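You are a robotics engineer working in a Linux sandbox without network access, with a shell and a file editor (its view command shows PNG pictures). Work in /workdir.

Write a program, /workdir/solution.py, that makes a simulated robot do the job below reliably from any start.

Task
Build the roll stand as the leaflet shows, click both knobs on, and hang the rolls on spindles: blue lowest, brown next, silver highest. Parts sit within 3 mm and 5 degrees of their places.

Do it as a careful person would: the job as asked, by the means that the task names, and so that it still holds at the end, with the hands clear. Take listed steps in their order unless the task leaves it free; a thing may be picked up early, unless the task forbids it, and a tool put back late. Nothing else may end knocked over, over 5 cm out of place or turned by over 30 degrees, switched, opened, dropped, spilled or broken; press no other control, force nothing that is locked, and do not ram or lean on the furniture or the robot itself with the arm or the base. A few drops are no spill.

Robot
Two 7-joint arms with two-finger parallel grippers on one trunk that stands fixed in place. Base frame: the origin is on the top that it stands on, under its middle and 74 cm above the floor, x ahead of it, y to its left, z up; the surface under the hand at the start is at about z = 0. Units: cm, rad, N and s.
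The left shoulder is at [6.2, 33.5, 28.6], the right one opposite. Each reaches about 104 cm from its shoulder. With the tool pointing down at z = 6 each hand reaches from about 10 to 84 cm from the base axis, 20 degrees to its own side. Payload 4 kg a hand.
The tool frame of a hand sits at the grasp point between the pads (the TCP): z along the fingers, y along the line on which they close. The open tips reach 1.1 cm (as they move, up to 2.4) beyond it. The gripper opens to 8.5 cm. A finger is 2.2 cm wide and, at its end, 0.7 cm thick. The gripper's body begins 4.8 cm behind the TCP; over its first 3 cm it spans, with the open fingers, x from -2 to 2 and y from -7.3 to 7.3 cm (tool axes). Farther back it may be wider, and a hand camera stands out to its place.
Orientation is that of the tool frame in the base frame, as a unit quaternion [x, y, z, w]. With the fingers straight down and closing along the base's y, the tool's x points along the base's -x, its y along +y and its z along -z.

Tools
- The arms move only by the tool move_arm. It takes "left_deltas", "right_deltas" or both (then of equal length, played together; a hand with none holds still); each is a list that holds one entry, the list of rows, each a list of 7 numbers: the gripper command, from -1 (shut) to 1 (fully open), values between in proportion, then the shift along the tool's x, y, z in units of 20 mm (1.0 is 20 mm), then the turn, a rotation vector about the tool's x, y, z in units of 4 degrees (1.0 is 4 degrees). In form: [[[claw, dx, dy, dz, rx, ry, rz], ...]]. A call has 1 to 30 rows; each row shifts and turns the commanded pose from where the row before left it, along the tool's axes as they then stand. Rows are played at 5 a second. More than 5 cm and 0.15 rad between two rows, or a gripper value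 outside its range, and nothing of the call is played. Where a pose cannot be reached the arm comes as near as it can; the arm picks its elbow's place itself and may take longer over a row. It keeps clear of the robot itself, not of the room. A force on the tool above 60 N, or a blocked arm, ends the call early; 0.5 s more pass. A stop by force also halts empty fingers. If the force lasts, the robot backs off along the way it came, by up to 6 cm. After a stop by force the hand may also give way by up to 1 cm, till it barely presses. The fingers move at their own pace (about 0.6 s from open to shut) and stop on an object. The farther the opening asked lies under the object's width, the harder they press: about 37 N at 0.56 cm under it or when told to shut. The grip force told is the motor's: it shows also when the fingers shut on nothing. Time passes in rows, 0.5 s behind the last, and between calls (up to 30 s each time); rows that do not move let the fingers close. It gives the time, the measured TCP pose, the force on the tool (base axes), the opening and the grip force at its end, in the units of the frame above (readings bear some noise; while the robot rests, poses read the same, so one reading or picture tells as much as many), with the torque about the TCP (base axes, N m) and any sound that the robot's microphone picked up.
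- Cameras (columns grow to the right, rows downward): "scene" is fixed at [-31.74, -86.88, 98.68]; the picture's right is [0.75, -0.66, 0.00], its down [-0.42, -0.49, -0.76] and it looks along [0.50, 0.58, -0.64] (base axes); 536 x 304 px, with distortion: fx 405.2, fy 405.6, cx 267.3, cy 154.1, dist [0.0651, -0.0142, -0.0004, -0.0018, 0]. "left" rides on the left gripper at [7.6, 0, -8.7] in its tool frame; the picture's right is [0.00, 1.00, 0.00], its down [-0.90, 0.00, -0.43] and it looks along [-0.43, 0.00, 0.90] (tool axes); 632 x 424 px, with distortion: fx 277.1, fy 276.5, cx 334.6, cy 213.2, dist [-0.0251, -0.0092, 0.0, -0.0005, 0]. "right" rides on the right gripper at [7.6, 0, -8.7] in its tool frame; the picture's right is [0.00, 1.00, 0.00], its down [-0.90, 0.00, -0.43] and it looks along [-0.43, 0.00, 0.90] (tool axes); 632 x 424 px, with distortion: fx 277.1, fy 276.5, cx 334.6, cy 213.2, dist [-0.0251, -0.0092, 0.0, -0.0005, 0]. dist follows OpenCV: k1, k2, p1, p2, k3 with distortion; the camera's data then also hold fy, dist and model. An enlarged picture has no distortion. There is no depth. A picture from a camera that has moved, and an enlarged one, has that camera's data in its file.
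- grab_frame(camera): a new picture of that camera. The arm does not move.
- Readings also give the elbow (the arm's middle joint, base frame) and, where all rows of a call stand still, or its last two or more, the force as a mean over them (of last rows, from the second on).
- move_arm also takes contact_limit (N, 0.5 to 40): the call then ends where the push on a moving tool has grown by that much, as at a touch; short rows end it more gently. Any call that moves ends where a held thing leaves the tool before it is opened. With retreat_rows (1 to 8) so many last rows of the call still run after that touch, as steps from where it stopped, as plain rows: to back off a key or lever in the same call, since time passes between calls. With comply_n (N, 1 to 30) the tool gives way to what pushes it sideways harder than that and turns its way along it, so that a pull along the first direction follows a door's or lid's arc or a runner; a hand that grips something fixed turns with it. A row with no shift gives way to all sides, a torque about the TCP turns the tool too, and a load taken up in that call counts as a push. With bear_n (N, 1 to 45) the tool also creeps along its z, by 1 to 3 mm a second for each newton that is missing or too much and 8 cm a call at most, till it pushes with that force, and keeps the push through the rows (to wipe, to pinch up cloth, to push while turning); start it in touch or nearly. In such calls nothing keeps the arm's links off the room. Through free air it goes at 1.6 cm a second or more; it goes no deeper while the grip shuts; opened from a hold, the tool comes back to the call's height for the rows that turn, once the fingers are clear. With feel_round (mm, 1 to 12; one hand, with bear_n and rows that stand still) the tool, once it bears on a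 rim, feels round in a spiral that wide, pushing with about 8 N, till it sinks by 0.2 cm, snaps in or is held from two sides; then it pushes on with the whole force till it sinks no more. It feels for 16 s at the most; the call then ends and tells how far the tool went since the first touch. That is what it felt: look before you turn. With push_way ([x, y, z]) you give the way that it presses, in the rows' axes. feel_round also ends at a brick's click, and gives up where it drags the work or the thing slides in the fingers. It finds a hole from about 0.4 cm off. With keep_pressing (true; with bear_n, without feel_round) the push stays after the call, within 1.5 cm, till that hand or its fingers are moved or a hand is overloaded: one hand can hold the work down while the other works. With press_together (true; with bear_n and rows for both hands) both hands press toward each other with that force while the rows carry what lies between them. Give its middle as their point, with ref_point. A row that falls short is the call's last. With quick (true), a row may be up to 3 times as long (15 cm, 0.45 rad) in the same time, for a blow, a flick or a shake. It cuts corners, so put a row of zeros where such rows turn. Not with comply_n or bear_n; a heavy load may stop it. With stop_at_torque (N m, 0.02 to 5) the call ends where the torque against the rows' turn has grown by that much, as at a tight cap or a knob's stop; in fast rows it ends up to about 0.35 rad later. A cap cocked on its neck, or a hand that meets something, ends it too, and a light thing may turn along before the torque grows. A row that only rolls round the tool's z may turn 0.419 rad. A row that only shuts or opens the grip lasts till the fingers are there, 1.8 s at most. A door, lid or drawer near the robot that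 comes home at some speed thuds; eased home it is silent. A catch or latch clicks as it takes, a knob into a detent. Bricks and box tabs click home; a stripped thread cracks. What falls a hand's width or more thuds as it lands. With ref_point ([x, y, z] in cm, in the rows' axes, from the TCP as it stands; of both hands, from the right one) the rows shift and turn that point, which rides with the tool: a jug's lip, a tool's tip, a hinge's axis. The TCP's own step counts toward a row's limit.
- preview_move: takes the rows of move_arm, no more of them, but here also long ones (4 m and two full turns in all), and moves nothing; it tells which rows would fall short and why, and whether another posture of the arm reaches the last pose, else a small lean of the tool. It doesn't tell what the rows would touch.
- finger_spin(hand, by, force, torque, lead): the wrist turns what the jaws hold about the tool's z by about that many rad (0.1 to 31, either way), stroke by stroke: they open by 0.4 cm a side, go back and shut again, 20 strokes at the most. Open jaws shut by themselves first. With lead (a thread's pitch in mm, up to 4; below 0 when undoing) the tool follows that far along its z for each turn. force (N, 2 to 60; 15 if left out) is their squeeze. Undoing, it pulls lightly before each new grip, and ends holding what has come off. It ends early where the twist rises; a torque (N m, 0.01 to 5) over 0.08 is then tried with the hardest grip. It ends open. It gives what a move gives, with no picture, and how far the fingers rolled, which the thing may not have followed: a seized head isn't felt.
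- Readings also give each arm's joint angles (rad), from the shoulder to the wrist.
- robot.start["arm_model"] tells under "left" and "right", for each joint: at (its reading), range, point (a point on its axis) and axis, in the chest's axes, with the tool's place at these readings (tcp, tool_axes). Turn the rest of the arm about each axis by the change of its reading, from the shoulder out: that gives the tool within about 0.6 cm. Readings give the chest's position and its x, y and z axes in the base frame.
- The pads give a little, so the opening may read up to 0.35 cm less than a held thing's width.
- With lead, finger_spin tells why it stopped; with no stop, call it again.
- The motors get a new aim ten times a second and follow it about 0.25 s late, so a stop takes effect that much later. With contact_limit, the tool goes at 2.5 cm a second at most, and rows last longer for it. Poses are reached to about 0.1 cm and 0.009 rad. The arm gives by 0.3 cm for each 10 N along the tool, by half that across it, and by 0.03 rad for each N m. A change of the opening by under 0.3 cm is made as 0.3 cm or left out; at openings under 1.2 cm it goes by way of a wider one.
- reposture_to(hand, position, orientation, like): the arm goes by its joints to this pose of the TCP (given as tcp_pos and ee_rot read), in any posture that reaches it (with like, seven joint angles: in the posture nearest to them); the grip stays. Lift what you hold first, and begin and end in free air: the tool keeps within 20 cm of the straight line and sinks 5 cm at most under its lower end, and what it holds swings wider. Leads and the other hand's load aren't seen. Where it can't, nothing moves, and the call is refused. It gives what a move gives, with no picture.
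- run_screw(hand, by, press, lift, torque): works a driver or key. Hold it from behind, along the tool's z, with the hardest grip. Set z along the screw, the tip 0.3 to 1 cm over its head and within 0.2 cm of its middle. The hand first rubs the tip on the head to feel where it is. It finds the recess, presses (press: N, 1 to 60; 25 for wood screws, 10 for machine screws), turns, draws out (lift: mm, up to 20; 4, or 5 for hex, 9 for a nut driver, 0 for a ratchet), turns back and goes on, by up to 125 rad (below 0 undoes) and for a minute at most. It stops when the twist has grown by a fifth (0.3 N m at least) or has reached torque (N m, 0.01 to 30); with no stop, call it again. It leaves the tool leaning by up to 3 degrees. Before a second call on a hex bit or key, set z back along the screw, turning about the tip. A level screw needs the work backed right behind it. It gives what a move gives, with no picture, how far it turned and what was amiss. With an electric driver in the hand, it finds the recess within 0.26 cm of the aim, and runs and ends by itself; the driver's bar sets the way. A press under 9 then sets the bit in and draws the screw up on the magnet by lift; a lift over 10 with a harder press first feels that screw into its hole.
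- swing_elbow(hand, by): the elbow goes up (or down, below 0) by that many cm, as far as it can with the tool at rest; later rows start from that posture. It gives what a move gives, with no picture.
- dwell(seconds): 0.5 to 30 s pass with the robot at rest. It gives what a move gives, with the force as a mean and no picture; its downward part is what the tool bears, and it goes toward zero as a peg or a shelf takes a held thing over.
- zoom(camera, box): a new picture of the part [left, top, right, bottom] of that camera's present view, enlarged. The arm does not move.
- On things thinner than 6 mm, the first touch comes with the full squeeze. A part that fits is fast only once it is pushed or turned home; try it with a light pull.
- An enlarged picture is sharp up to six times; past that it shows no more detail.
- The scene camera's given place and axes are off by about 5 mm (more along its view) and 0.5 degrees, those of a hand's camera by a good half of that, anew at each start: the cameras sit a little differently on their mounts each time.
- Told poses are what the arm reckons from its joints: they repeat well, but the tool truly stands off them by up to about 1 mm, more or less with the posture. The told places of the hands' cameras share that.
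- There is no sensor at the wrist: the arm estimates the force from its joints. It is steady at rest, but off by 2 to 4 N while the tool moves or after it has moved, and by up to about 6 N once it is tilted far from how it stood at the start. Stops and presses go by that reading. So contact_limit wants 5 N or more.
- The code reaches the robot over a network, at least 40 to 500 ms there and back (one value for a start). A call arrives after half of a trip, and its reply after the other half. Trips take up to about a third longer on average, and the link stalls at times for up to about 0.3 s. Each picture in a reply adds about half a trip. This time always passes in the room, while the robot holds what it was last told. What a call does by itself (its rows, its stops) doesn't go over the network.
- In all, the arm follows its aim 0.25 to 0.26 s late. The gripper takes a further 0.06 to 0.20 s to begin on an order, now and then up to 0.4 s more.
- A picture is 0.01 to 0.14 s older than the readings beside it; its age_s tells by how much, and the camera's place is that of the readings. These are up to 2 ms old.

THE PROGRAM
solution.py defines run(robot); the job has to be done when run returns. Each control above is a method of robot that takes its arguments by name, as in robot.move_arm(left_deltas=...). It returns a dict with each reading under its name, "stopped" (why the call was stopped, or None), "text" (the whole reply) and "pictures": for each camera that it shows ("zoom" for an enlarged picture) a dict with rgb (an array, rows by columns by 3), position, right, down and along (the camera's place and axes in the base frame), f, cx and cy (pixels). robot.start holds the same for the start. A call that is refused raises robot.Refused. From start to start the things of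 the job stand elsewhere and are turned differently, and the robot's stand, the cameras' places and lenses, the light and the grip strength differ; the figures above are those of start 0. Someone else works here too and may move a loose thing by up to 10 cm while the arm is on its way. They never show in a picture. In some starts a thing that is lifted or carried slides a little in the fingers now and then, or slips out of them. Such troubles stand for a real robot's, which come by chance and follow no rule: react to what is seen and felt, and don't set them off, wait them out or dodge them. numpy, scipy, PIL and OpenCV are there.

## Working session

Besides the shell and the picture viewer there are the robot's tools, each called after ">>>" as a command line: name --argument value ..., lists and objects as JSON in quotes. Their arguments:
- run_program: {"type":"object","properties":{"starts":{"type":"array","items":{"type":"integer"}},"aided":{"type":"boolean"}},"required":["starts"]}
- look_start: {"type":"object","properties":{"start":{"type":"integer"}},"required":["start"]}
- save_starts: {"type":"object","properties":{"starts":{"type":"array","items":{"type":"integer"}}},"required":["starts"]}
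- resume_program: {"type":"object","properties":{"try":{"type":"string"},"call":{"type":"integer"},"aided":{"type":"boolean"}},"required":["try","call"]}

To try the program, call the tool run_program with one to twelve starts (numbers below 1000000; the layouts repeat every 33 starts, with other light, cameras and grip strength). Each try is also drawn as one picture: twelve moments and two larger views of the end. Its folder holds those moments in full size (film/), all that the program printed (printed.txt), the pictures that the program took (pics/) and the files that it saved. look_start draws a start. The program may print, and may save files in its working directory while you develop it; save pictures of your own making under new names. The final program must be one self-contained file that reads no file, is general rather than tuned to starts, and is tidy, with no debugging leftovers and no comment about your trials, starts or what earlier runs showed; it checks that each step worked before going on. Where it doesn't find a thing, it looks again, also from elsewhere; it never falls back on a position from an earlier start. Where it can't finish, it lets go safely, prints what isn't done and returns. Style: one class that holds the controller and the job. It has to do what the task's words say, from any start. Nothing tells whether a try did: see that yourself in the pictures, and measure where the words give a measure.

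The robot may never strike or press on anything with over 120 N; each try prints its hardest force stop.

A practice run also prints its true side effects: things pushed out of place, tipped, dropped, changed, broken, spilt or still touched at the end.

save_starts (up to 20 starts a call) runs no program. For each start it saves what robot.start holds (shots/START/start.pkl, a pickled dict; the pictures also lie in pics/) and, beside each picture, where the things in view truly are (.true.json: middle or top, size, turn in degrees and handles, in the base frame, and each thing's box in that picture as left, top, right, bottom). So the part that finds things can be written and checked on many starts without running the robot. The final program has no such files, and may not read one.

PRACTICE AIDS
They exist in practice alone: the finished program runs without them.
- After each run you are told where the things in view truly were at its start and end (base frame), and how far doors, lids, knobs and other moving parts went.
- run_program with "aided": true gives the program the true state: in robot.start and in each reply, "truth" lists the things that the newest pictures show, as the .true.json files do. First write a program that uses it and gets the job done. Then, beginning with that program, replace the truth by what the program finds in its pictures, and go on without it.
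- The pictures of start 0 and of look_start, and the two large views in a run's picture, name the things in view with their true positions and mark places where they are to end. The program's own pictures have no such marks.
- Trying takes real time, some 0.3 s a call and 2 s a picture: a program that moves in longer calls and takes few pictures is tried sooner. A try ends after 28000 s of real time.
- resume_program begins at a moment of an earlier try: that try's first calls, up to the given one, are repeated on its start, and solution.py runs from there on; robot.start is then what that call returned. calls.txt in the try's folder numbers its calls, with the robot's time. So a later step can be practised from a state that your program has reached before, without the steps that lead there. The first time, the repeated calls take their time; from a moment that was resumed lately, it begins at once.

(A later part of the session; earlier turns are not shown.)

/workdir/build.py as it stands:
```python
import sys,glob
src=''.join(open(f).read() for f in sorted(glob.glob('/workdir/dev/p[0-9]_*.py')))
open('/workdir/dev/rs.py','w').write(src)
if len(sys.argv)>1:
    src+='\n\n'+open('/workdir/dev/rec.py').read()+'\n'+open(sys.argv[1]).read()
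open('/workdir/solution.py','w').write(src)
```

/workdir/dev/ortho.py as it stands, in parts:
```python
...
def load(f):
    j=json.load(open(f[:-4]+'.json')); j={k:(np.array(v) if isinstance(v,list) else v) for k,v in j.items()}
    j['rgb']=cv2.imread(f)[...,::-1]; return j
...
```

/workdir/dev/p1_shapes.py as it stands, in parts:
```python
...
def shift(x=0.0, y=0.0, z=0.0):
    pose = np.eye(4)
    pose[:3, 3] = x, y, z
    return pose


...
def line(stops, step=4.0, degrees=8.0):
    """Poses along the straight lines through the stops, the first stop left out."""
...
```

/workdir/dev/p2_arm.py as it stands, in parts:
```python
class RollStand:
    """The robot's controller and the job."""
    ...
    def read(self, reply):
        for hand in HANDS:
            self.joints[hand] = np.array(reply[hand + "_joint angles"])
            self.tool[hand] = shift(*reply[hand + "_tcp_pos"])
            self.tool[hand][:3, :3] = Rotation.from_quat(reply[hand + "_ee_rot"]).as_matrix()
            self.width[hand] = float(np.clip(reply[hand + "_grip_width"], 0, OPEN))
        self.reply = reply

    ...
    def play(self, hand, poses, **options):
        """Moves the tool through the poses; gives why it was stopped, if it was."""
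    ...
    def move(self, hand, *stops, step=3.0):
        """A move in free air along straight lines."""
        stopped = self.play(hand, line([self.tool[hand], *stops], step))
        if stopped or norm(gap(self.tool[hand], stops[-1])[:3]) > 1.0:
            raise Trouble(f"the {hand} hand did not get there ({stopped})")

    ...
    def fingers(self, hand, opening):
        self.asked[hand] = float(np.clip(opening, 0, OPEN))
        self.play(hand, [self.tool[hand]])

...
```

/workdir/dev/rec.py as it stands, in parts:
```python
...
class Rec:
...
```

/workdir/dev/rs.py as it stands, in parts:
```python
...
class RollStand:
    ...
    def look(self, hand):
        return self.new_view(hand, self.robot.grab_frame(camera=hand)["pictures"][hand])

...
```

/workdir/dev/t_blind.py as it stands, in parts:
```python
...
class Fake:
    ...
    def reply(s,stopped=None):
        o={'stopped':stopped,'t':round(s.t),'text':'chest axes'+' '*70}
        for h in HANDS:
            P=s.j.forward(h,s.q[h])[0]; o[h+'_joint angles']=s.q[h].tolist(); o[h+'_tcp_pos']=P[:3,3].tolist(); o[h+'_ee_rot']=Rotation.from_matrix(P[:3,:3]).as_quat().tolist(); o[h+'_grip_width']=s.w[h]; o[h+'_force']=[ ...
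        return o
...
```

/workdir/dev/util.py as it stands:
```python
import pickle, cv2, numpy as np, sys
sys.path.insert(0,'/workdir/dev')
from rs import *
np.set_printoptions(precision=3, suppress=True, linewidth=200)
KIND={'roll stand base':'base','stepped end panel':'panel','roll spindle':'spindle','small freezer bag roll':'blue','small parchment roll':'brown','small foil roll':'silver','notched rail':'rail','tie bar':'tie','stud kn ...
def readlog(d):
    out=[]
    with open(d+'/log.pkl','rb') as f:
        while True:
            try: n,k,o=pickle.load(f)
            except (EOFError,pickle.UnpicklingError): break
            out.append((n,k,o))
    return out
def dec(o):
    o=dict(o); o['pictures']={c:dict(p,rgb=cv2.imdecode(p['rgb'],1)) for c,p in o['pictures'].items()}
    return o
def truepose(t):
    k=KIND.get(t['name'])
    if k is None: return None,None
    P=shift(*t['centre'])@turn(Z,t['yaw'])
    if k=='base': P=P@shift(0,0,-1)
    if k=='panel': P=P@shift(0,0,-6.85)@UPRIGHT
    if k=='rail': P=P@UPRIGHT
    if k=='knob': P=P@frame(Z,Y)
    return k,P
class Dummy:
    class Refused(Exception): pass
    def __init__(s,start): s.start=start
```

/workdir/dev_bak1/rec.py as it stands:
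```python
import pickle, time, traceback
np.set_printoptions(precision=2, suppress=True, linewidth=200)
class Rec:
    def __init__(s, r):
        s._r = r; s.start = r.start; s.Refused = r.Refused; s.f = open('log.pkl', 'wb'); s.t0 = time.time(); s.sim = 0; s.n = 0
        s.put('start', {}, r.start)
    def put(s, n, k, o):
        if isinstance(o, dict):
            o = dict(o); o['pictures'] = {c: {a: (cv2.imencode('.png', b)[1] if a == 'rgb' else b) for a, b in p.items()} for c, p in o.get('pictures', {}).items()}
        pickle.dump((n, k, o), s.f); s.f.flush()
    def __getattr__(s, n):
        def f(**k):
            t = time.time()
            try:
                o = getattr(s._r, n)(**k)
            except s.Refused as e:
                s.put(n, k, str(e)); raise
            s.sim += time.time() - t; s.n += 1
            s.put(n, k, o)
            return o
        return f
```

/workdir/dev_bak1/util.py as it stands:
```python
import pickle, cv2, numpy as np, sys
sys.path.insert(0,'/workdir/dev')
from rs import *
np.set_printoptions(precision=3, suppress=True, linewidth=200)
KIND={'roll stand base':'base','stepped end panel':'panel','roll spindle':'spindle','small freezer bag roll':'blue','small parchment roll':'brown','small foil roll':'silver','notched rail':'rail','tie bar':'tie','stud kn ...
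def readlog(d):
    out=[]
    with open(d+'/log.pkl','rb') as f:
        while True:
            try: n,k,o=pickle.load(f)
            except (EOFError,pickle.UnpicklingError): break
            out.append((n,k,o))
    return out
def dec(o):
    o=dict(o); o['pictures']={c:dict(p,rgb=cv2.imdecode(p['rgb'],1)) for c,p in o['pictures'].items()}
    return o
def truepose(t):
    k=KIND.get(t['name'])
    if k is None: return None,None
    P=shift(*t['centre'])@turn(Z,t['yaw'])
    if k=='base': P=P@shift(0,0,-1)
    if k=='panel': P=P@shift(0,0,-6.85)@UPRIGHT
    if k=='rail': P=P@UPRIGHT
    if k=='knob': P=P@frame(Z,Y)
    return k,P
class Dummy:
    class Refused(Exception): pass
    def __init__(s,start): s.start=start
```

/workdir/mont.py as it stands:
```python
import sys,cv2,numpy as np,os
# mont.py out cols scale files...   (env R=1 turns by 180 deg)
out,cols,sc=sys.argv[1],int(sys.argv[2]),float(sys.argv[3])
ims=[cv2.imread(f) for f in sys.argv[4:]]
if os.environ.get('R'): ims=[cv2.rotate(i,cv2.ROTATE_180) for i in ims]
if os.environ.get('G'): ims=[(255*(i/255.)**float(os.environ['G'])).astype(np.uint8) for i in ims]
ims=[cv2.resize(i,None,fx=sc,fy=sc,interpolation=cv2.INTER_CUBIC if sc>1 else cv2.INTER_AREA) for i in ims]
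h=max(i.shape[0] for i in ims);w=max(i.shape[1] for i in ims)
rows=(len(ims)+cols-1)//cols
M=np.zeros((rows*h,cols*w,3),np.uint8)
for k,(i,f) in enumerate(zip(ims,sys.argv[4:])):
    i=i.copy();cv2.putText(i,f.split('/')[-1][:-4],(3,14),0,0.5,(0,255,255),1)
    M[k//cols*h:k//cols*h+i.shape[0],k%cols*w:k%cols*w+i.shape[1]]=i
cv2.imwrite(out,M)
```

```bash
cd /workdir; cat runs/013_start71/printed.txt | tail -20; cd dev; cat calls.py; python3 calls.py 014_start71 60 90 | tail -25
```

```text
  hand [-0.02  0.05  0.05 -1.1  -0.  ] 0.38 6 [ 0.06  0.07  0.01 -0.05 -0.07 -0.08] 0.22
  hand [-0.01  0.05  0.02 -0.94 -0.  ] 0.38 6 [ 0.04  0.   -0.02 -0.01 -0.05 -0.01] 0.3
[-0.02  0.01 -0.53] False | [ 0.2  -0.01 -1.19] True | [-0.1   0.02 -1.07] True | [ 0.23  0.01 -1.19] True | [-0.15 -0.02 -1.17] True | [ 0.01  0.13 -0.65] False | [ 0.04 -0.23 -1.2 ] True | [ 0.03  0.27 -1.14] True | [ 0.01 -0.31 -1.19] True | [ 0.42 -0.07 -1.17] True | [-0.33 -0.06 -1.16] True | 
  hand [-0.01  0.06  0.04 -1.22 -0.  ] 0.37 6
h 1.1743823227931216
feel [ 0.28  0.04 -1.19  0.32  0.36  0.03] None None 17.399999999999977
  hand [ 0.02  0.05  0.03 -1.61 -0.  ] 0.33 6
press [-0.07 -0.17  0.28  0.38 -0.05  0.1 ] [-3.2, 1.8, 18.4] None None
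silver [16.94 53.83  3.32] (-0.1, 3.6, 0.1, '') (0, 3.51, 0.5, '') (0.1, 3.39, 0.2, '') (0.2, 3.28, 0.2, '') (0.3, 3.25, 0.7, '') 
  hand [ 0.36 -0.23 -0.1  -2.61  0.13] 0.18 28
[-1.39, -0.72, 0.41] [-0.72, -0.09, -0.76] 3.19 0.0
  hand [ 0.33 -0.18  0.29 -2.1   0.03] 0.18 30
brown [39.31 48.44  5.  ] (-0.1, 4.41, 0.0, '') (0, 4.32, 0.1, '') (0.1, 4.23, 1.0, '') (0.2, 4.21, 3.6, '') (0.3, 4.15, 5.5, '') 
  hand [-0.05  0.06  0.07 -0.3  -0.01] 0.63 25
[-0.93, -0.23, 0.82] [-1.04, 0.03, -1.88] 4.15 5.1
  hand [-0.05  0.06  0.07 -0.29 -0.01] 0.64 25
blue [32.05 48.4   4.93] (-0.1, 4.29, 0.5, '') (0, 4.09, 0.5, '') (0.1, 4.09, 0.1, '') (0.2, 4.03, 18.2, '') (0.3, 4.03, 18.6, '') 
  hand [-0.01  0.06 -0.08 -0.3   0.19] 0.35 24
[-0.7, -0.28, 0.73] [-0.85, 0.18, -1.26] 4.03 18.3
  hand [-0.01  0.06 -0.08 -0.28  0.18] 0.35 24
from util import *
d=sys.argv[1]; a,b=int(sys.argv[2]),int(sys.argv[3])
L=readlog('/workdir/runs/'+d)
for i,(n,k,o) in list(enumerate(L))[a:b]:
    if isinstance(o,str): print(i,n,'REFUSED',o[:200]); continue
    if n=='grab_frame': print(i,'pic',k['camera']); continue
    h='left' if 'left_deltas' in k or k.get('hand')=='left' else 'right'
    rows=np.array(k[h+'_deltas'][0]) if n=='move_arm' else np.zeros((0,7))
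    opt={x:y for x,y in k.items() if 'deltas' not in x and n=='move_arm'}
    print(i,n[:4],h[0],len(rows),'g%.2f'%((rows[-1,0]+1)*4.25) if len(rows) else '',(rows[:,1:4].sum(0)*2).round(2),opt or '','t',o['t'],o[h+'_tcp_pos'],'F',o[h+'_force'],'w',o[h+'_grip_width'],o[h+'_grasp_force'],(o['stopped'] or '')[:70],o.get('heard',''))
60 move r 1 g0.00 [0. 0. 0.]  t 357.9 [38.51, -36.44, 3.65] F [0.1, -1.4, 7.0] w 1.57 32.1  
61 move r 3 g0.00 [ 0.85  0.   -1.81]  t 359.2 [38.44, -36.39, 5.36] F [-0.7, -0.1, -0.6] w 1.57 31.0  
62 move r 3 g0.00 [ 2.21  0.01 -4.58]  t 360.6 [38.43, -36.33, 10.46] F [-1.0, 0.0, -1.1] w 1.57 31.8  
63 pic right
64 move l 1 g5.10 [0. 0. 0.]  t 362.5 [44.75, 1.56, 25.43] F [-0.4, 0.2, -0.6] w 5.13 0.0  
65 move r 10 g0.00 [-13.7   -4.62 -23.97]  t 365.8 [33.93, -56.03, 29.99] F [-0.1, -0.3, -0.7] w 1.57 31.7  
66 move l 9 g5.10 [-17.77  -9.24  -4.49]  t 368.5 [49.28, 21.06, 29.95] F [-0.4, -1.6, -0.1] w 5.13 0.0  
67 move l 23 g5.10 [-24.42 -42.76  24.72]  t 373.9 [17.99, 53.8, 10.42] F [-0.4, 0.4, -0.4] w 5.13 0.1  
68 pic left
69 move l 2 g5.10 [ 0.02 -0.02  2.21]  t 375.7 [17.67, 53.87, 8.21] F [0.2, -0.2, 0.7] w 5.13 0.0  
70 move l 10 g5.10 [-0.05 -0.01  4.98] {'contact_limit': 10} t 378.5 [17.0, 53.87, 3.29] F [0.3, -1.0, 1.1] w 5.13 0.1  
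71 move l 1 g3.80 [0. 0. 0.]  t 379.7 [16.97, 53.83, 3.26] F [0.1, -0.7, 1.3] w 3.83 0.1  
72 move l 1 g3.30 [0. 0. 0.]  t 380.9 [16.97, 53.83, 3.27] F [0.2, -0.7, 1.4] w 3.48 3.7  
73 move l 1 g3.30 [0. 0. 0.]  t 381.9 [16.97, 53.83, 3.27] F [0.3, -0.8, 1.5] w 3.48 4.3  
74 move l 3 g3.30 [ 0.01 -0.28 -1.98]  t 383.8 [16.98, 53.87, 5.32] F [0.3, 0.1, -2.7] w 3.28 0.0 stopped in row 3 (left hand): the held thing left the tool; the comman 
```

```bash
cd /workdir/dev; python3 calls.py 013_start71 60 100 | cut -c1-200; ls ../runs/013_start71/pics ../runs/014_start71/pics; cat crop.py
```

```text
60 move l 1 g2.90 [0. 0. 0.]  t 342.6 [47.03, 23.78, 19.66] F [-1.4, -1.7, 0.6] w 2.93 0.1  
61 move l 2 g2.90 [-0.26 -0.04 -1.82]  t 343.8 [47.05, 24.16, 21.04] F [-0.8, -1.2, -0.5] w 2.93 0.0  
62 pic left
63 move l 1 g0.00 [0. 0. 0.]  t 345.6 [47.06, 24.14, 21.0] F [-0.8, -1.2, -0.6] w 0.0 23.2  
64 move l 9 g0.00 [-0.01 -0.06  2.08] {'contact_limit': 34} t 348.2 [47.28, 24.15, 19.83] F [-3.2, 1.8, 18.4] w 0.0 23.5  
65 move l 5 g0.00 [ 0.18  0.15 -6.28]  t 350.0 [47.03, 24.02, 25.26] F [-1.6, 0.3, -1.5] w 0.0 23.8  
66 move l 1 g5.10 [0. 0. 0.]  t 351.9 [47.03, 24.0, 25.19] F [-1.7, 0.4, -1.5] w 5.13 0.0  
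67 move l 29 g5.10 [-33.32 -23.47  18.02]  t 358.5 [17.99, 53.88, 10.43] F [-1.1, -0.5, -0.7] w 5.13 0.1  
68 pic left
69 move l 2 g5.10 [-0.1  -0.05  2.18]  t 360.2 [17.67, 53.87, 8.24] F [-0.6, 0.3, 0.6] w 5.13 0.0  
70 move l 10 g5.10 [-0.08 -0.02  4.97] {'contact_limit': 10} t 363.0 [17.01, 53.72, 3.26] F [-0.7, 0.1, 1.3] w 5.13 0.3  
71 move l 1 g4.10 [0. 0. 0.]  t 364.2 [16.94, 53.79, 3.29] F [-0.6, -0.9, 0.4] w 4.12 0.0  
72 move l 1 g3.60 [0. 0. 0.]  t 365.4 [16.93, 53.78, 3.28] F [-0.6, -0.8, 0.4] w 3.6 0.1  
73 move l 2 g3.60 [0. 0. 0.]  t 366.6 [16.94, 53.78, 3.28] F [-0.6, -0.8, 0.4] w 3.6 0.1  
74 move l 1 g4.10 [0. 0. 0.]  t 367.7 [16.94, 53.79, 3.28] F [-0.6, -0.8, 0.4] w 4.12 0.1  
75 move l 1 g3.50 [0. 0. 0.]  t 368.9 [16.94, 53.79, 3.28] F [-0.6, -0.8, 0.4] w 3.51 0.9  
76 move l 2 g3.50 [0. 0. 0.]  t 370.1 [16.94, 53.79, 3.28] F [-0.6, -0.7, 0.5] w 3.51 0.5  
77 move l 1 g4.10 [0. 0. 0.]  t 371.3 [16.94, 53.78, 3.27] F [-0.6, -0.8, 0.4] w 4.12 0.1  
78 move l 1 g3.40 [0. 0. 0.]  t 373.1 [16.93, 53.78, 3.28] F [-0.8, -0.1, 0.3] w 3.39 0.3 stopped in row 1 (left hand): the held thing left the tool; the comman 
79 move l 2 g3.40 [0. 0. 0.]  t 374.3 [16.93, 53.78, 3.28] F [-0.8, -0.2, 0.3] w 3.39 0.2  
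80 move l 1 g4.10 [0. 0. 0.]  t 375.5 [16.93, 53.78, 3.27] F [-0.5, -0.1, 0.2] w 4.09 0.1  
81 move l 1 g3.30 [0. 0. 0.]  t 376.7 [16.93, 53.78, 3.27] F [-0.8, 0.0, 0.4] w 3.28 0.0  
82 move l 2 g3.30 [0. 0. 0.]  t 377.9 [16.93, 53.78, 3.27] F [-0.8, -0.1, 0.4] w 3.28 0.2  
83 move l 1 g4.10 [0. 0. 0.]  t 379.0 [16.93, 53.78, 3.27] F [-0.7, -0.1, 0.3] w 4.09 0.1  
84 move l 1 g3.20 [0. 0. 0.]  t 380.2 [16.92, 53.77, 3.28] F [-1.4, -0.6, 0.5] w 3.25 0.4  
85 move l 2 g3.20 [0. 0. 0.]  t 381.4 [16.93, 53.77, 3.27] F [-1.4, -0.8, 0.4] w 3.25 0.7  
86 dwel r 0  [0. 0. 0.]  t 383.2 [34.04, -32.06, 30.12] F [0.5, -0.7, 0.8] w 3.68 0.0  
87 move l 3 g3.20 [ 0.08 -0.27 -2.03]  t 384.6 [16.97, 53.85, 5.29] F [-0.5, -0.4, -0.4] w 3.19 0.2  
88 move l 3 g3.20 [ 0.03 -0.7  -4.98]  t 385.9 [16.91, 53.84, 10.36] F [-0.8, -0.1, -1.0] w 3.19 0.0  
89 pic left
90 dwel r 0  [0. 0. 0.]  t 392.2 [34.04, -32.06, 30.12] F [0.5, -0.5, 0.8] w 3.68 0.0  
91 pic left
92 move l 8 g3.20 [-0.08  1.02  6.96]  t 395.1 [16.91, 53.79, 3.24] F [-1.1, 0.1, -0.1] w 3.19 0.3  
93 move l 1 g4.30 [0. 0. 0.]  t 396.3 [16.91, 53.79, 3.26] F [-1.1, 0.1, 0.2] w 4.32 0.1  
94 move l 2 g4.30 [ 0.  0. -2.]  t 397.5 [17.24, 53.82, 5.32] F [-0.4, -0.5, -1.2] w 4.32 0.1  
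95 move l 2 g4.30 [-0.  0. -5.]  t 398.7 [18.0, 53.75, 10.28] F [-0.6, -0.8, -0.3] w 4.32 0.1  
96 move l 1 g5.90 [0. 0. 0.]  t 399.9 [17.99, 53.74, 10.24] F [-0.8, -0.5, -0.2] w 5.92 0.1  
97 move l 9 g5.90 [ -5.21  20.6  -11.24]  t 402.6 [39.31, 48.7, 19.79] F [-1.6, -0.3, 0.3] w 5.92 0.2  
98 move l 5 g5.90 [-0.04  0.01  8.02]  t 404.4 [39.33, 48.65, 11.76] F [-0.1, -1.2, 2.0] w 5.92 0.1  
99 pic left
../runs/013_start71/pics:
152_right.json
152_right.png
158_left.json
158_left.png
165_left.json
165_left.png
168_left.json
168_left.png
172_left.json
172_left.png
212_left.json
212_left.png
217_left.json
217_left.png
220_left.json
220_left.png
227_left.json
227_left.png
249_left.json
249_left.png
251_left.json
251_left.png
260_left.json
260_left.png
282_left.json
282_left.png
284_left.json
284_left.png
292_left.json
292_left.png
314_left.json
314_left.png
316_left.json
316_left.png

../runs/014_start71/pics:
153_right.json
153_right.png
159_left.json
159_left.png
165_left.json
165_left.png
169_left.json
169_left.png
173_left.json
173_left.png
184_left.json
184_left.png
188_left.json
188_left.png
195_left.json
195_left.png
198_left.json
198_left.png
201_left.json
201_left.png
211_left.json
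211_left.png
216_right.json
216_right.png
223_right.json
223_right.png
228_left.json
228_left.png
import sys,cv2,numpy as np
d,box,cols,sc=sys.argv[1],[int(a) for a in sys.argv[2].split(',')],int(sys.argv[3]),float(sys.argv[4])
ims=[]
for n in sys.argv[5:]:
    im=cv2.imread(f'/tmp/ov/{d}_{n}.png')[2*box[1]:2*box[3],2*box[0]:2*box[2]]; im=cv2.resize(im,None,fx=sc/2,fy=sc/2,interpolation=cv2.INTER_AREA if sc<2 else cv2.INTER_CUBIC); cv2.putText(im,n,(4,16),0,.55,(0,255,255),2); ims.append(im)
while len(ims)%cols: ims.append(0*ims[0])
cv2.imwrite('/workdir/pics/m.png',np.vstack([np.hstack(ims[k:k+cols]) for k in range(0,len(ims),cols)]))
```

```bash
cd /workdir; R=1 G=.8 python3 mont.py pics/m.png 2 1 runs/013_start71/pics/227_left.png runs/013_start71/pics/249_left.png runs/013_start71/pics/251_left.png runs/014_start71/pics/228_left.png; ls runs/014_start71/film
```

```text
00_239s.png
01_256s.png
02_271s.png
03_271s.png
04_286s.png
05_303s.png
06_319s.png
07_338s.png
08_356s.png
09_356s.png
10_376s.png
11_384s.png
```

View /workdir/pics/m.png

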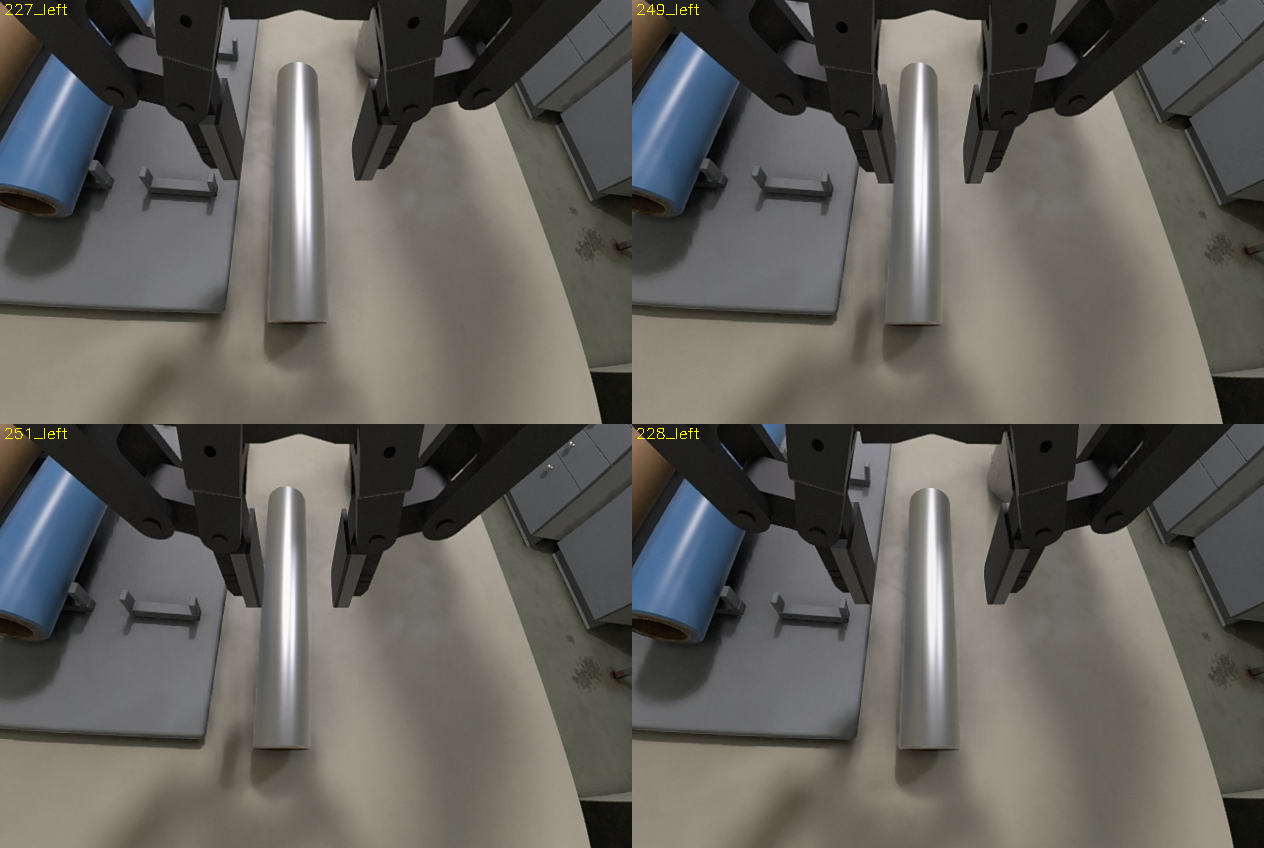

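```bash
cd /workdir; tail -12 runs/014_start71/calls.txt | cut -c1-160; grep -n "" runs/012_start71/printed.txt | tail -12; cd dev; python3 - <<'E'
from util import *
for d in ('012_start71','012_start68'):
    L=readlog('/workdir/runs/'+d)
    for i,(n,k,o) in enumerate(L):
        if n=='move_arm' and not isinstance(o,str) and 2.5<o['left_grip_width']<3.6 and o['left_grasp_force']>3: print(d,i,o['t'],o['left_tcp_pos'],o['left_grip_width'],o['left_grasp_force'],o['left_force'],o['stopped'])
E
```

```text
188 360.9 s grab_frame
189 362.5 s move_arm
190 365.8 s move_arm
191 368.5 s move_arm
192 373.9 s move_arm
193 374.2 s grab_frame
194 375.7 s move_arm
195 378.5 s move_arm
196 379.7 s move_arm
197 380.9 s move_arm
198 381.9 s move_arm
199 383.8 s move_arm
80:  File "solution.py", line 1578, in run
81:    (j.hang if kind in SEATS else j.fit_on)(kind, place)
82:    ~~~~~~~~~~~~~~~~~~~~~~~~~~~~~~~~~~~~~~~^^^^^^^^^^^^^
83:  File "solution.py", line 1433, in fit_on
84:    self.release(hand)
85:    ~~~~~~~~~~~~^^^^^^
86:  File "solution.py", line 1322, in release
87:    self.move(hand, self.tool[hand] @ shift(z=-2), step=1.0)
88:    ~~~~~~~~~^^^^^^^^^^^^^^^^^^^^^^^^^^^^^^^^^^^^^^^^^^^^^^^
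89:  File "solution.py", line 795, in move
90:    raise Trouble(f"the {hand} hand did not get there ({stopped})")
91:<run_path>.Trouble: the left hand did not get there (None)
012_start68 198 359.0 [17.56, 47.67, 4.28] 2.88 20.6 [1.9, 2.0, 1.5] None
```

```bash
cd /workdir; cat > dev/h_exp2.py <<'E'
def run(robot):
    robot = Rec(robot); j = RollStand.__new__(RollStand)
    k, d = pickle.load(open('/workdir/runs/014_start71/ck_178.pkl', 'rb')); vars(j).update(d); j.robot = robot
    j.read(robot.start); j.asked = {'left': 5.1, 'right': 0}; h = 'left'; grasp = j.tool[h].copy()
    def show(tag): print(tag, j.width[h], j.reply[h + '_grasp_force'], j.reply[h + '_force'], (j.reply['stopped'] or '')[:60], j.reply.get('heard', ''))
    for w in (3.3, 3.3, 3.2, 3.1):
        j.fingers(h, 3.9); j.fingers(h, w); show(w); j.play(h, [j.tool[h]] * 5); show(' wait')
        j.play(h, line([j.tool[h], shift(z=.6) @ grasp], .3)); show(' up .6')
        j.play(h, line([j.tool[h], shift(z=2) @ grasp], .5)); show(' up 2'); j.look(h)
        if w == 3.1: break
        j.play(h, line([j.tool[h], grasp], .5))
    j.play(h, line([j.tool[h], shift(z=7) @ grasp], 1)); show(' up 7'); j.look(h)
    j.play(h, line([j.tool[h], grasp], 1)); j.fingers(h, 4.5); j.play(h, line([j.tool[h], shift(z=7) @ grasp], 1)); j.look(h)
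E
python3 build.py dev/h_exp2.py
```

```text
(no output)
```

>>> resume_program --try "014_start71" --call 195

```text
start 71: the program ran to its end; ended at 420 s after 33 calls; force stops 0; side effects: wraps spindle is still touched; picture: runs/015_start71/film.png
truly, at the start (base frame, cm): roll stand base middle [36.6, 13.7, 1.0], turned -96.0 degrees; stepped end panel middle [44.5, 45.0, 8.9], turned -90.0 degrees; stepped end panel middle [49.2, 45.0, 8.9], turned -90.0 degrees; roll spindle middle [28.7, -22.0, 2.6], turned -90.0 degrees; small freezer bag roll middle [32.0, 45.0, 3.8], turned -90.0 degrees; roll spindle middle [33.5, -22.0, 2.6], turned -90.0 degrees; small parchment roll middle [39.3, 45.0, 3.9], turned -90.0 degrees; roll spindle middle [38.3, -22.0, 2.6], turned -90.0 degrees; small foil roll middle [16.8, 50.5, 1.7], turned -89.0 degrees; notched rail middle [48.8, -22.0, 2.5], turned -90.0 degrees; tie bar middle [43.6, -22.0, 2.3], turned -90.0 degrees; stud knob middle [15.1, -19.8, 1.1], turned -119.0 degrees; stud knob middle [15.5, -6.9, 1.1], turned 91.0 degrees; grey draining board middle [36.0, -22.0, 1.2], turned -90.0 degrees; roll stand leaflet middle [62.5, 11.5, 13.3], turned -90.0 degrees; grey draining board middle [36.0, 45.0, 1.8], turned -90.0 degrees
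truly, at the end (base frame, cm): roll stand base middle [36.6, 13.7, 1.0], turned -96.0 degrees; stepped end panel middle [37.8, 25.0, 8.9], turned -6.0 degrees; stepped end panel middle [35.5, 2.5, 8.9], turned -6.0 degrees; roll spindle middle [28.9, -21.9, 2.6], turned -90.0 degrees; small freezer bag roll middle [32.0, 45.0, 3.8], turned -90.0 degrees; roll spindle middle [33.7, -21.9, 2.6], turned -90.0 degrees; small parchment roll middle [39.3, 45.0, 3.9], turned -90.0 degrees; roll spindle middle [34.0, -43.4, 22.7], turned -90.0 degrees; small foil roll middle [16.5, 50.5, 1.7], turned -88.0 degrees; notched rail middle [27.5, 14.7, 4.7], turned -96.0 degrees; tie bar middle [46.0, 12.9, 15.1], turned 84.0 degrees; stud knob middle [15.1, -19.8, 1.1], turned -119.0 degrees; stud knob middle [46.9, 21.3, 16.6], turned 176.0 degrees; grey draining board middle [36.0, 45.0, 1.8], turned -90.0 degrees
3.3 3.28 0.0 [-0.2, 0.0, 0.4]  
 wait 3.28 0.0 [-0.3, 0.0, 0.5]  
 up .6 3.28 0.0 [-1.0, -0.2, -0.5]  
 up 2 3.28 0.1 [-1.4, -0.5, -0.1]  
3.3 3.28 0.0 [-1.6, -0.1, 1.0]  
 wait 3.28 0.0 [-1.6, -0.1, 1.1]  
 up .6 3.28 0.0 [-1.0, -1.0, -0.7]  
 up 2 3.28 0.0 [-0.4, -0.8, -3.0]  
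3.2 3.19 0.1 [0.2, -0.1, 0.0]  
 wait 3.19 0.1 [0.2, -0.1, 0.0]  
 up .6 3.19 0.0 [1.0, 0.9, -0.4]  
 up 2 3.19 0.0 [-0.8, -1.5, -1.3]  
3.1 3.07 0.2 [1.2, -0.5, 0.4]  
 wait 3.07 0.2 [1.2, -0.6, 0.4]  
 up .6 3.07 0.0 [-1.3, -0.8, -2.1]  
 up 2 3.07 0.0 [-1.7, -0.4, -1.5]  
 up 7 3.07 0.1 [-1.3, -0.1, -1.0]
```

```bash
cd /workdir/dev; python3 calls.py 015_start71 0 12 | cut -c1-200; cat ../runs/015_start71/printed.txt | head; sed -n 120,200p ../runs/015_start71/calls.txt | tr '\n' ' '; echo;  sed -n 120,200p ../runs/014_start71/calls.txt | tr '\n' ' '; python3 - <<'E'
from util import *
L=readlog('/workdir/runs/015_start71'); print({k:v for k,v in L[0][2].items() if k not in('pictures','arm_model','text')})
E
```

```text
0 star r 0  [0. 0. 0.]  t 377.7 [33.98, -56.01, 29.93] F [-0.3, 0.7, -1.7] w 1.57 31.8  
1 move l 1 g3.90 [0. 0. 0.]  t 378.9 [16.96, 53.79, 4.71] F [0.0, -0.4, 0.8] w 3.89 0.1  
2 move l 1 g3.30 [0. 0. 0.]  t 380.1 [16.95, 53.78, 4.7] F [-0.2, 0.0, 0.4] w 3.28 0.0  
3 move l 5 g3.30 [0. 0. 0.]  t 381.9 [16.95, 53.78, 4.7] F [-0.3, 0.0, 0.5] w 3.28 0.0  
4 move l 2 g3.30 [ 0.01 -0.09 -0.58]  t 383.1 [16.92, 53.87, 5.29] F [-1.0, -0.2, -0.5] w 3.28 0.0  
5 move l 3 g3.30 [-0.08 -0.18 -1.39]  t 384.5 [16.96, 53.73, 6.66] F [-1.4, -0.5, -0.1] w 3.28 0.1  
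6 pic left
7 move l 4 g3.30 [0.04 0.26 1.95]  t 386.6 [16.92, 53.76, 4.73] F [-1.6, -0.1, 1.1] w 3.28 0.1  
8 move l 1 g3.90 [0. 0. 0.]  t 387.8 [16.93, 53.77, 4.74] F [-1.7, -0.1, 1.0] w 3.89 0.2  
9 move l 1 g3.30 [0. 0. 0.]  t 388.9 [16.93, 53.77, 4.74] F [-1.6, -0.1, 1.0] w 3.28 0.0  
10 move l 5 g3.30 [0. 0. 0.]  t 390.7 [16.93, 53.77, 4.74] F [-1.6, -0.1, 1.1] w 3.28 0.0  
11 move l 2 g3.30 [ 0.02 -0.07 -0.55]  t 391.9 [16.97, 53.79, 5.24] F [-1.0, -1.0, -0.7] w 3.28 0.0  
3.3 3.28 0.0 [-0.2, 0.0, 0.4]  
 wait 3.28 0.0 [-0.3, 0.0, 0.5]  
 up .6 3.28 0.0 [-1.0, -0.2, -0.5]  
 up 2 3.28 0.1 [-1.4, -0.5, -0.1]  
3.3 3.28 0.0 [-1.6, -0.1, 1.0]  
 wait 3.28 0.0 [-1.6, -0.1, 1.1]  
 up .6 3.28 0.0 [-1.0, -1.0, -0.7]  
 up 2 3.28 0.0 [-0.4, -0.8, -3.0]  
3.2 3.19 0.1 [0.2, -0.1, 0.0]  
 wait 3.19 0.1 [0.2, -0.1, 0.0]  
120 233.9 s move_arm 121 234.2 s grab_frame 122 236.2 s move_arm 123 237.3 s move_arm 124 238.5 s move_arm 125 238.9 s grab_frame 126 244.5 s move_arm 127 248.7 s move_arm 128 251.0 s move_arm 129 255.8 s move_arm 130 256.2 s grab_frame 131 257.6 s move_arm 132 260.6 s move_arm 133 262.0 s move_arm 134 263.4 s move_arm 135 264.8 s move_arm 136 265.0 s grab_frame 137 267.2 s move_arm 138 271.2 s move_arm 139 271.5 s grab_frame 140 273.1 s move_arm 141 274.1 s move_arm 142 275.1 s move_arm 143 275.4 s grab_frame 144 276.8 s move_arm 145 277.8 s move_arm 146 278.7 s move_arm 147 279.7 s move_arm 148 281.1 s move_arm 149 283.1 s move_arm 150 284.7 s move_arm 151 286.1 s move_arm 152 287.3 s move_arm 153 287.6 s grab_frame 154 290.8 s move_arm 155 293.2 s move_arm 156 297.2 s move_arm 157 297.5 s grab_frame 158 298.9 s move_arm 159 301.9 s move_arm 160 303.3 s move_arm 161 304.7 s move_arm 162 306.1 s move_arm 163 306.4 s grab_frame 164 308.8 s move_arm 165 312.5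 s move_arm 166 312.7 s grab_frame 167 314.3 s move_arm 168 315.3 s move_arm 169 315.6 s grab_frame 170 316.9 s move_arm 171 317.9 s move_arm 172 318.9 s move_arm 173 321.1 s move_arm 174 323.1 s move_arm 175 325.1 s move_arm 176 326.4 s move_arm 177 327.6 s move_arm 178 328.0 s grab_frame 179 337.4 s move_arm 180 344.3 s move_arm 181 351.3 s reposture_to 182 351.6 s grab_frame 183 353.0 s move_arm 184 355.8 s move_arm 185 357.2 s move_arm 186 358.6 s move_arm 187 359.9 s move_arm 188 360.2 s grab_frame 189 361.6 s move_arm 190 364.9 s move_arm 191 367.7 s move_arm 192 373.1 s move_arm 193 373.4 s grab_frame 194 374.9 s move_arm 195 377.7 s move_arm 196 378.9 s move_arm 197 380.1 s move_arm 198 381.9 s move_arm 199 383.1 s move_arm 200 384.5 s move_arm 
120 233.9 s move_arm 121 234.2 s grab_frame 122 236.2 s move_arm 123 237.3 s move_arm 124 238.5 s move_arm 125 238.9 s grab_frame 126 244.5 s move_arm 127 248.7 s move_arm 128 251.0 s move_arm 129 255.8 s move_arm 130 256.2 s grab_frame 131 257.6 s move_arm 132 260.6 s move_arm 133 262.0 s move_arm 134 263.4 s move_arm 135 264.8 s move_arm 136 265.0 s grab_frame 137 267.2 s move_arm 138 271.2 s move_arm 139 271.5 s grab_frame 140 273.0 s move_arm 141 274.0 s move_arm 142 275.0 s move_arm 143 275.3 s grab_frame 144 276.6 s move_arm 145 277.6 s move_arm 146 278.6 s move_arm 147 279.6 s move_arm 148 282.1 s move_arm 149 284.1 s move_arm 150 285.7 s move_arm 151 287.1 s move_arm 152 288.2 s move_arm 153 288.5 s grab_frame 154 291.8 s move_arm 155 294.2 s move_arm 156 298.2 s move_arm 157 298.5 s grab_frame 158 299.8 s move_arm 159 302.9 s move_arm 160 304.3 s move_arm 161 305.7 s move_arm 162 307.1 s move_arm 163 307.4 s grab_frame 164 309.9 s move_arm 165 313.5 s move_arm 166 313.8 s grab_frame 167 315.3 s move_arm 168 316.3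 s move_arm 169 316.6 s grab_frame 170 317.9 s move_arm 171 318.9 s move_arm 172 319.9 s move_arm 173 322.1 s move_arm 174 324.1 s move_arm 175 325.7 s move_arm 176 327.1 s move_arm 177 328.3 s move_arm 178 328.6 s grab_frame 179 338.1 s move_arm 180 344.9 s move_arm 181 352.0 s reposture_to 182 352.2 s grab_frame 183 353.7 s move_arm 184 356.5 s move_arm 185 357.9 s move_arm 186 359.2 s move_arm 187 360.6 s move_arm 188 360.9 s grab_frame 189 362.5 s move_arm 190 365.8 s move_arm 191 368.5 s move_arm 192 373.9 s move_arm 193 374.2 s grab_frame 194 375.7 s move_arm 195 378.5 s move_arm 196 379.7 s move_arm 197 380.9 s move_arm 198 381.9 s move_arm 199 383.8 s move_arm {'stopped': None, 't': 377.7, 'left_tcp_pos': [16.94, 53.78, 4.69], 'left_ee_rot': [0.7, 0.711, -0.047, -0.053], 'left_force': [0.1, 0.2, 1.1], 'left_ft_torque': [-0.07, -0.04, 0.16], 'left_grip_width': 5.08, 'left_grasp_force': 0.1, 'left_joint angles': [-0.604, 0.492, 0.438, 2.473, -0.274, 0.297, -0.318], 'left_elbow': [22.19, 44.89, 65.49], 'right_tcp_pos': [33.98, -56.01, 29.93], 'right_ee_rot': [0.707, 0.707, 0.002, 0.002], 'right_force': [-0.3, 0.7, -1.7], 'right_ft_torque': [-0.03, -0.1, -0.12], 'right_grip_width': 1.57, 'right_grasp_force': 31.8, 'right_joint angles': [-0.579, 0.143, 0.133, 1.731, -0.023, 1.265, 2.29], 'right_elbow': [10.8, -36.8, 70.2], "left joints allow a turn about the tool's z of": [5.061, -3.84], 'chest position': [-0.02, -0.0, 28.58], 'chest axes': [[1.0, 0.0, 0.0], [0.0, 1.0, 0.0], [0.0, 0.0, 1.0]]}
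```

View /workdir/runs/015_start71/film.png

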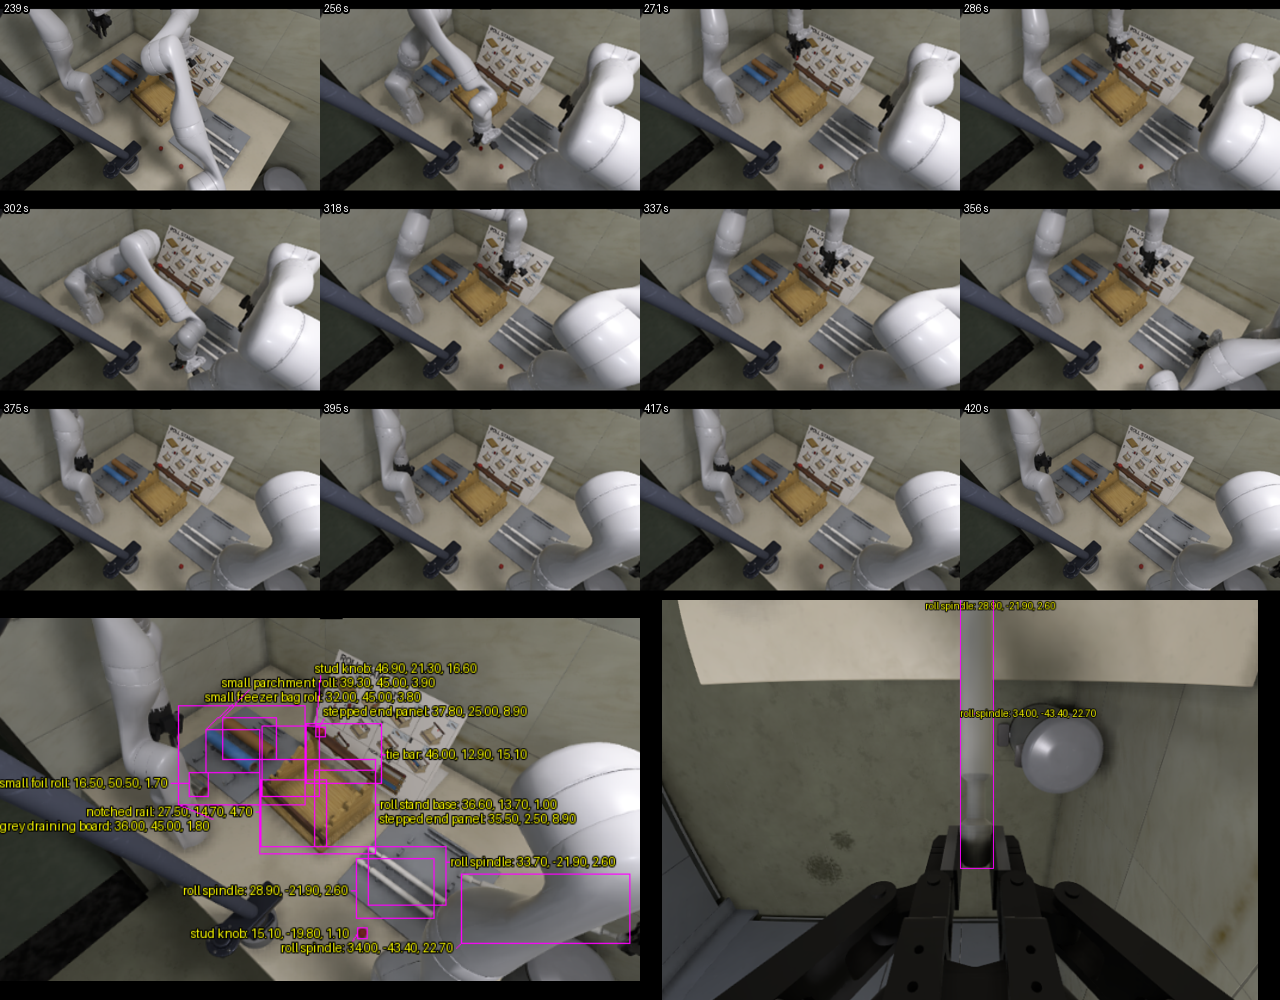

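```bash
cd /workdir; cat > dev/h_exp2.py <<'E'
def run(robot):
    robot = Rec(robot); j = RollStand.__new__(RollStand)
    k, d = pickle.load(open('/workdir/runs/014_start71/ck_178.pkl', 'rb')); vars(j).update(d); j.robot = robot
    j.read(robot.start); j.asked = {'left': 5.1, 'right': 0}; h = 'left'; grasp = shift(-.1, 0, 3.27 - j.tool[h][2, 3]) @ j.tool[h]
    j.move(h, grasp); j.look(h)
    def show(tag): print(tag, j.width[h], j.reply[h + '_grasp_force'], j.reply[h + '_force'][2], (j.reply['stopped'] or '')[:60], j.reply.get('heard', ''))
    for w in (3.3, 3.3, 3.2, 3.1):
        j.fingers(h, 3.9); j.fingers(h, w); show(w); j.play(h, [j.tool[h]] * 5); show(' wait'); j.look(h)
        j.play(h, line([j.tool[h], shift(z=.6) @ grasp], .3)); show(' up .6')
        j.play(h, line([j.tool[h], shift(z=2) @ grasp], .5)); show(' up 2'); j.look(h)
        if w == 3.1: break
        j.play(h, line([j.tool[h], grasp], .5))
    j.play(h, line([j.tool[h], shift(z=7) @ grasp], 1)); show(' up 7'); j.look(h)
    j.play(h, line([j.tool[h], grasp], 1)); j.fingers(h, 4.5); j.play(h, line([j.tool[h], shift(z=7) @ grasp], 1)); j.look(h)
E
python3 build.py dev/h_exp2.py
```

```text
(no output)
```

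>>> resume_program --try "014_start71" --call 195

```text
start 71: the program ran to its end; ended at 427 s after 39 calls; force stops 0; side effects: wraps spindle is still touched; picture: runs/016_start71/film.png
truly, at the start (base frame, cm): roll stand base middle [36.6, 13.7, 1.0], turned -96.0 degrees; stepped end panel middle [44.5, 45.0, 8.9], turned -90.0 degrees; stepped end panel middle [49.2, 45.0, 8.9], turned -90.0 degrees; roll spindle middle [28.7, -22.0, 2.6], turned -90.0 degrees; small freezer bag roll middle [32.0, 45.0, 3.8], turned -90.0 degrees; roll spindle middle [33.5, -22.0, 2.6], turned -90.0 degrees; small parchment roll middle [39.3, 45.0, 3.9], turned -90.0 degrees; roll spindle middle [38.3, -22.0, 2.6], turned -90.0 degrees; small foil roll middle [16.8, 50.5, 1.7], turned -89.0 degrees; notched rail middle [48.8, -22.0, 2.5], turned -90.0 degrees; tie bar middle [43.6, -22.0, 2.3], turned -90.0 degrees; stud knob middle [15.1, -19.8, 1.1], turned -119.0 degrees; stud knob middle [15.5, -6.9, 1.1], turned 91.0 degrees; grey draining board middle [36.0, -22.0, 1.2], turned -90.0 degrees; roll stand leaflet middle [62.5, 11.5, 13.3], turned -90.0 degrees; grey draining board middle [36.0, 45.0, 1.8], turned -90.0 degrees
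truly, at the end (base frame, cm): roll stand base middle [36.6, 13.7, 1.0], turned -96.0 degrees; stepped end panel middle [37.8, 25.0, 8.9], turned -6.0 degrees; stepped end panel middle [35.5, 2.5, 8.9], turned -6.0 degrees; roll spindle middle [28.9, -21.9, 2.6], turned -90.0 degrees; small freezer bag roll middle [32.0, 45.0, 3.8], turned -90.0 degrees; roll spindle middle [33.7, -21.9, 2.6], turned -90.0 degrees; small parchment roll middle [39.3, 45.0, 3.9], turned -90.0 degrees; roll spindle middle [34.0, -43.4, 22.7], turned -90.0 degrees; small foil roll middle [16.4, 50.5, 1.7], turned -89.0 degrees; notched rail middle [27.5, 14.7, 4.7], turned -96.0 degrees; tie bar middle [46.0, 12.9, 15.1], turned 84.0 degrees; stud knob middle [15.1, -19.8, 1.1], turned -119.0 degrees; stud knob middle [46.9, 21.3, 16.6], turned 176.0 degrees; grey draining board middle [36.0, 45.0, 1.8], turned -90.0 degrees
3.3 3.48 4.9 1.4  
 wait 3.48 4.9 1.4  
 up .6 3.39 3.1 -0.2  
 up 2 3.39 3.0 -1.1  
3.3 3.48 4.6 1.1  
 wait 3.48 4.6 1.2  
 up .6 3.39 3.4 -2.3  
 up 2 3.39 3.3 -1.4  
3.2 3.45 9.3 0.5  
 wait 3.45 8.5 0.5  
 up .6 3.45 8.9 -1.3  
 up 2 3.36 7.4 -2.0  
3.1 3.45 10.2 1.5  
 wait 3.45 9.8 1.5  
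 up .6 3.45 10.6 -1.2  
 up 2 3.36 8.9 -1.6  
 up 7 3.36 9.0 -3.1
```

```bash
cd /workdir; cat > dev/h_exp2.py <<'E'
def run(robot):
    robot = Rec(robot); j = RollStand.__new__(RollStand)
    k, d = pickle.load(open('/workdir/runs/014_start71/ck_178.pkl', 'rb')); vars(j).update(d); j.robot = robot
    j.read(robot.start); j.asked = {'left': 5.1, 'right': 0}; h = 'left'; grasp = shift(-.1, 0, 3.27 - j.tool[h][2, 3]) @ j.tool[h]
    j.move(h, grasp)
    def show(tag): print(tag, j.width[h], j.reply[h + '_grasp_force'], j.reply[h + '_force'][2], (j.reply['stopped'] or '')[:60], j.reply.get('heard', ''))
    for w in (3.0, 2.9):
        j.fingers(h, 3.9); j.fingers(h, w); show(w); j.play(h, [j.tool[h]] * 5); show(' wait')
        j.play(h, line([j.tool[h], shift(z=2) @ grasp], .5)); show(' up 2')
        j.play(h, line([j.tool[h], grasp], .5))
    j.fingers(h, 4.5); j.play(h, line([j.tool[h], shift(z=7) @ grasp], 1))
E
python3 build.py dev/h_exp2.py
```

```text
(no output)
```

>>> resume_program --try "014_start71" --call 195

```text
start 71: the program ran to its end; ended at 398 s after 13 calls; force stops 0; side effects: wraps spindle is still touched; picture: runs/017_start71/film.png
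truly, at the start (base frame, cm): roll stand base middle [36.6, 13.7, 1.0], turned -96.0 degrees; stepped end panel middle [44.5, 45.0, 8.9], turned -90.0 degrees; stepped end panel middle [49.2, 45.0, 8.9], turned -90.0 degrees; roll spindle middle [28.7, -22.0, 2.6], turned -90.0 degrees; small freezer bag roll middle [32.0, 45.0, 3.8], turned -90.0 degrees; roll spindle middle [33.5, -22.0, 2.6], turned -90.0 degrees; small parchment roll middle [39.3, 45.0, 3.9], turned -90.0 degrees; roll spindle middle [38.3, -22.0, 2.6], turned -90.0 degrees; small foil roll middle [16.8, 50.5, 1.7], turned -89.0 degrees; notched rail middle [48.8, -22.0, 2.5], turned -90.0 degrees; tie bar middle [43.6, -22.0, 2.3], turned -90.0 degrees; stud knob middle [15.1, -19.8, 1.1], turned -119.0 degrees; stud knob middle [15.5, -6.9, 1.1], turned 91.0 degrees; grey draining board middle [36.0, -22.0, 1.2], turned -90.0 degrees; roll stand leaflet middle [62.5, 11.5, 13.3], turned -90.0 degrees; grey draining board middle [36.0, 45.0, 1.8], turned -90.0 degrees
truly, at the end (base frame, cm): roll stand base middle [36.6, 13.7, 1.0], turned -96.0 degrees; stepped end panel middle [37.8, 25.0, 8.9], turned -6.0 degrees; stepped end panel middle [35.5, 2.5, 8.9], turned -6.0 degrees; roll spindle middle [28.9, -21.9, 2.6], turned -90.0 degrees; small freezer bag roll middle [32.0, 45.0, 3.8], turned -90.0 degrees; roll spindle middle [33.7, -21.9, 2.6], turned -90.0 degrees; small parchment roll middle [39.3, 45.0, 3.9], turned -90.0 degrees; roll spindle middle [34.0, -43.4, 22.8], turned -90.0 degrees; small foil roll middle [16.5, 50.5, 1.7], turned -89.0 degrees; notched rail middle [27.5, 14.7, 4.7], turned -96.0 degrees; tie bar middle [46.0, 12.9, 15.1], turned 84.0 degrees;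 stud knob middle [15.1, -19.8, 1.1], turned -119.0 degrees; stud knob middle [46.9, 21.3, 16.6], turned 176.0 degrees; grey draining board middle [36.0, 45.0, 1.8], turned -90.0 degrees
3.0 3.36 14.2 1.6  
 wait 3.36 13.7 1.3  
 up 2 3.36 14.0 -1.2  
2.9 3.25 16.1 0.9  
 wait 3.25 15.6 0.7  
 up 2 3.19 14.1 -1.4
```

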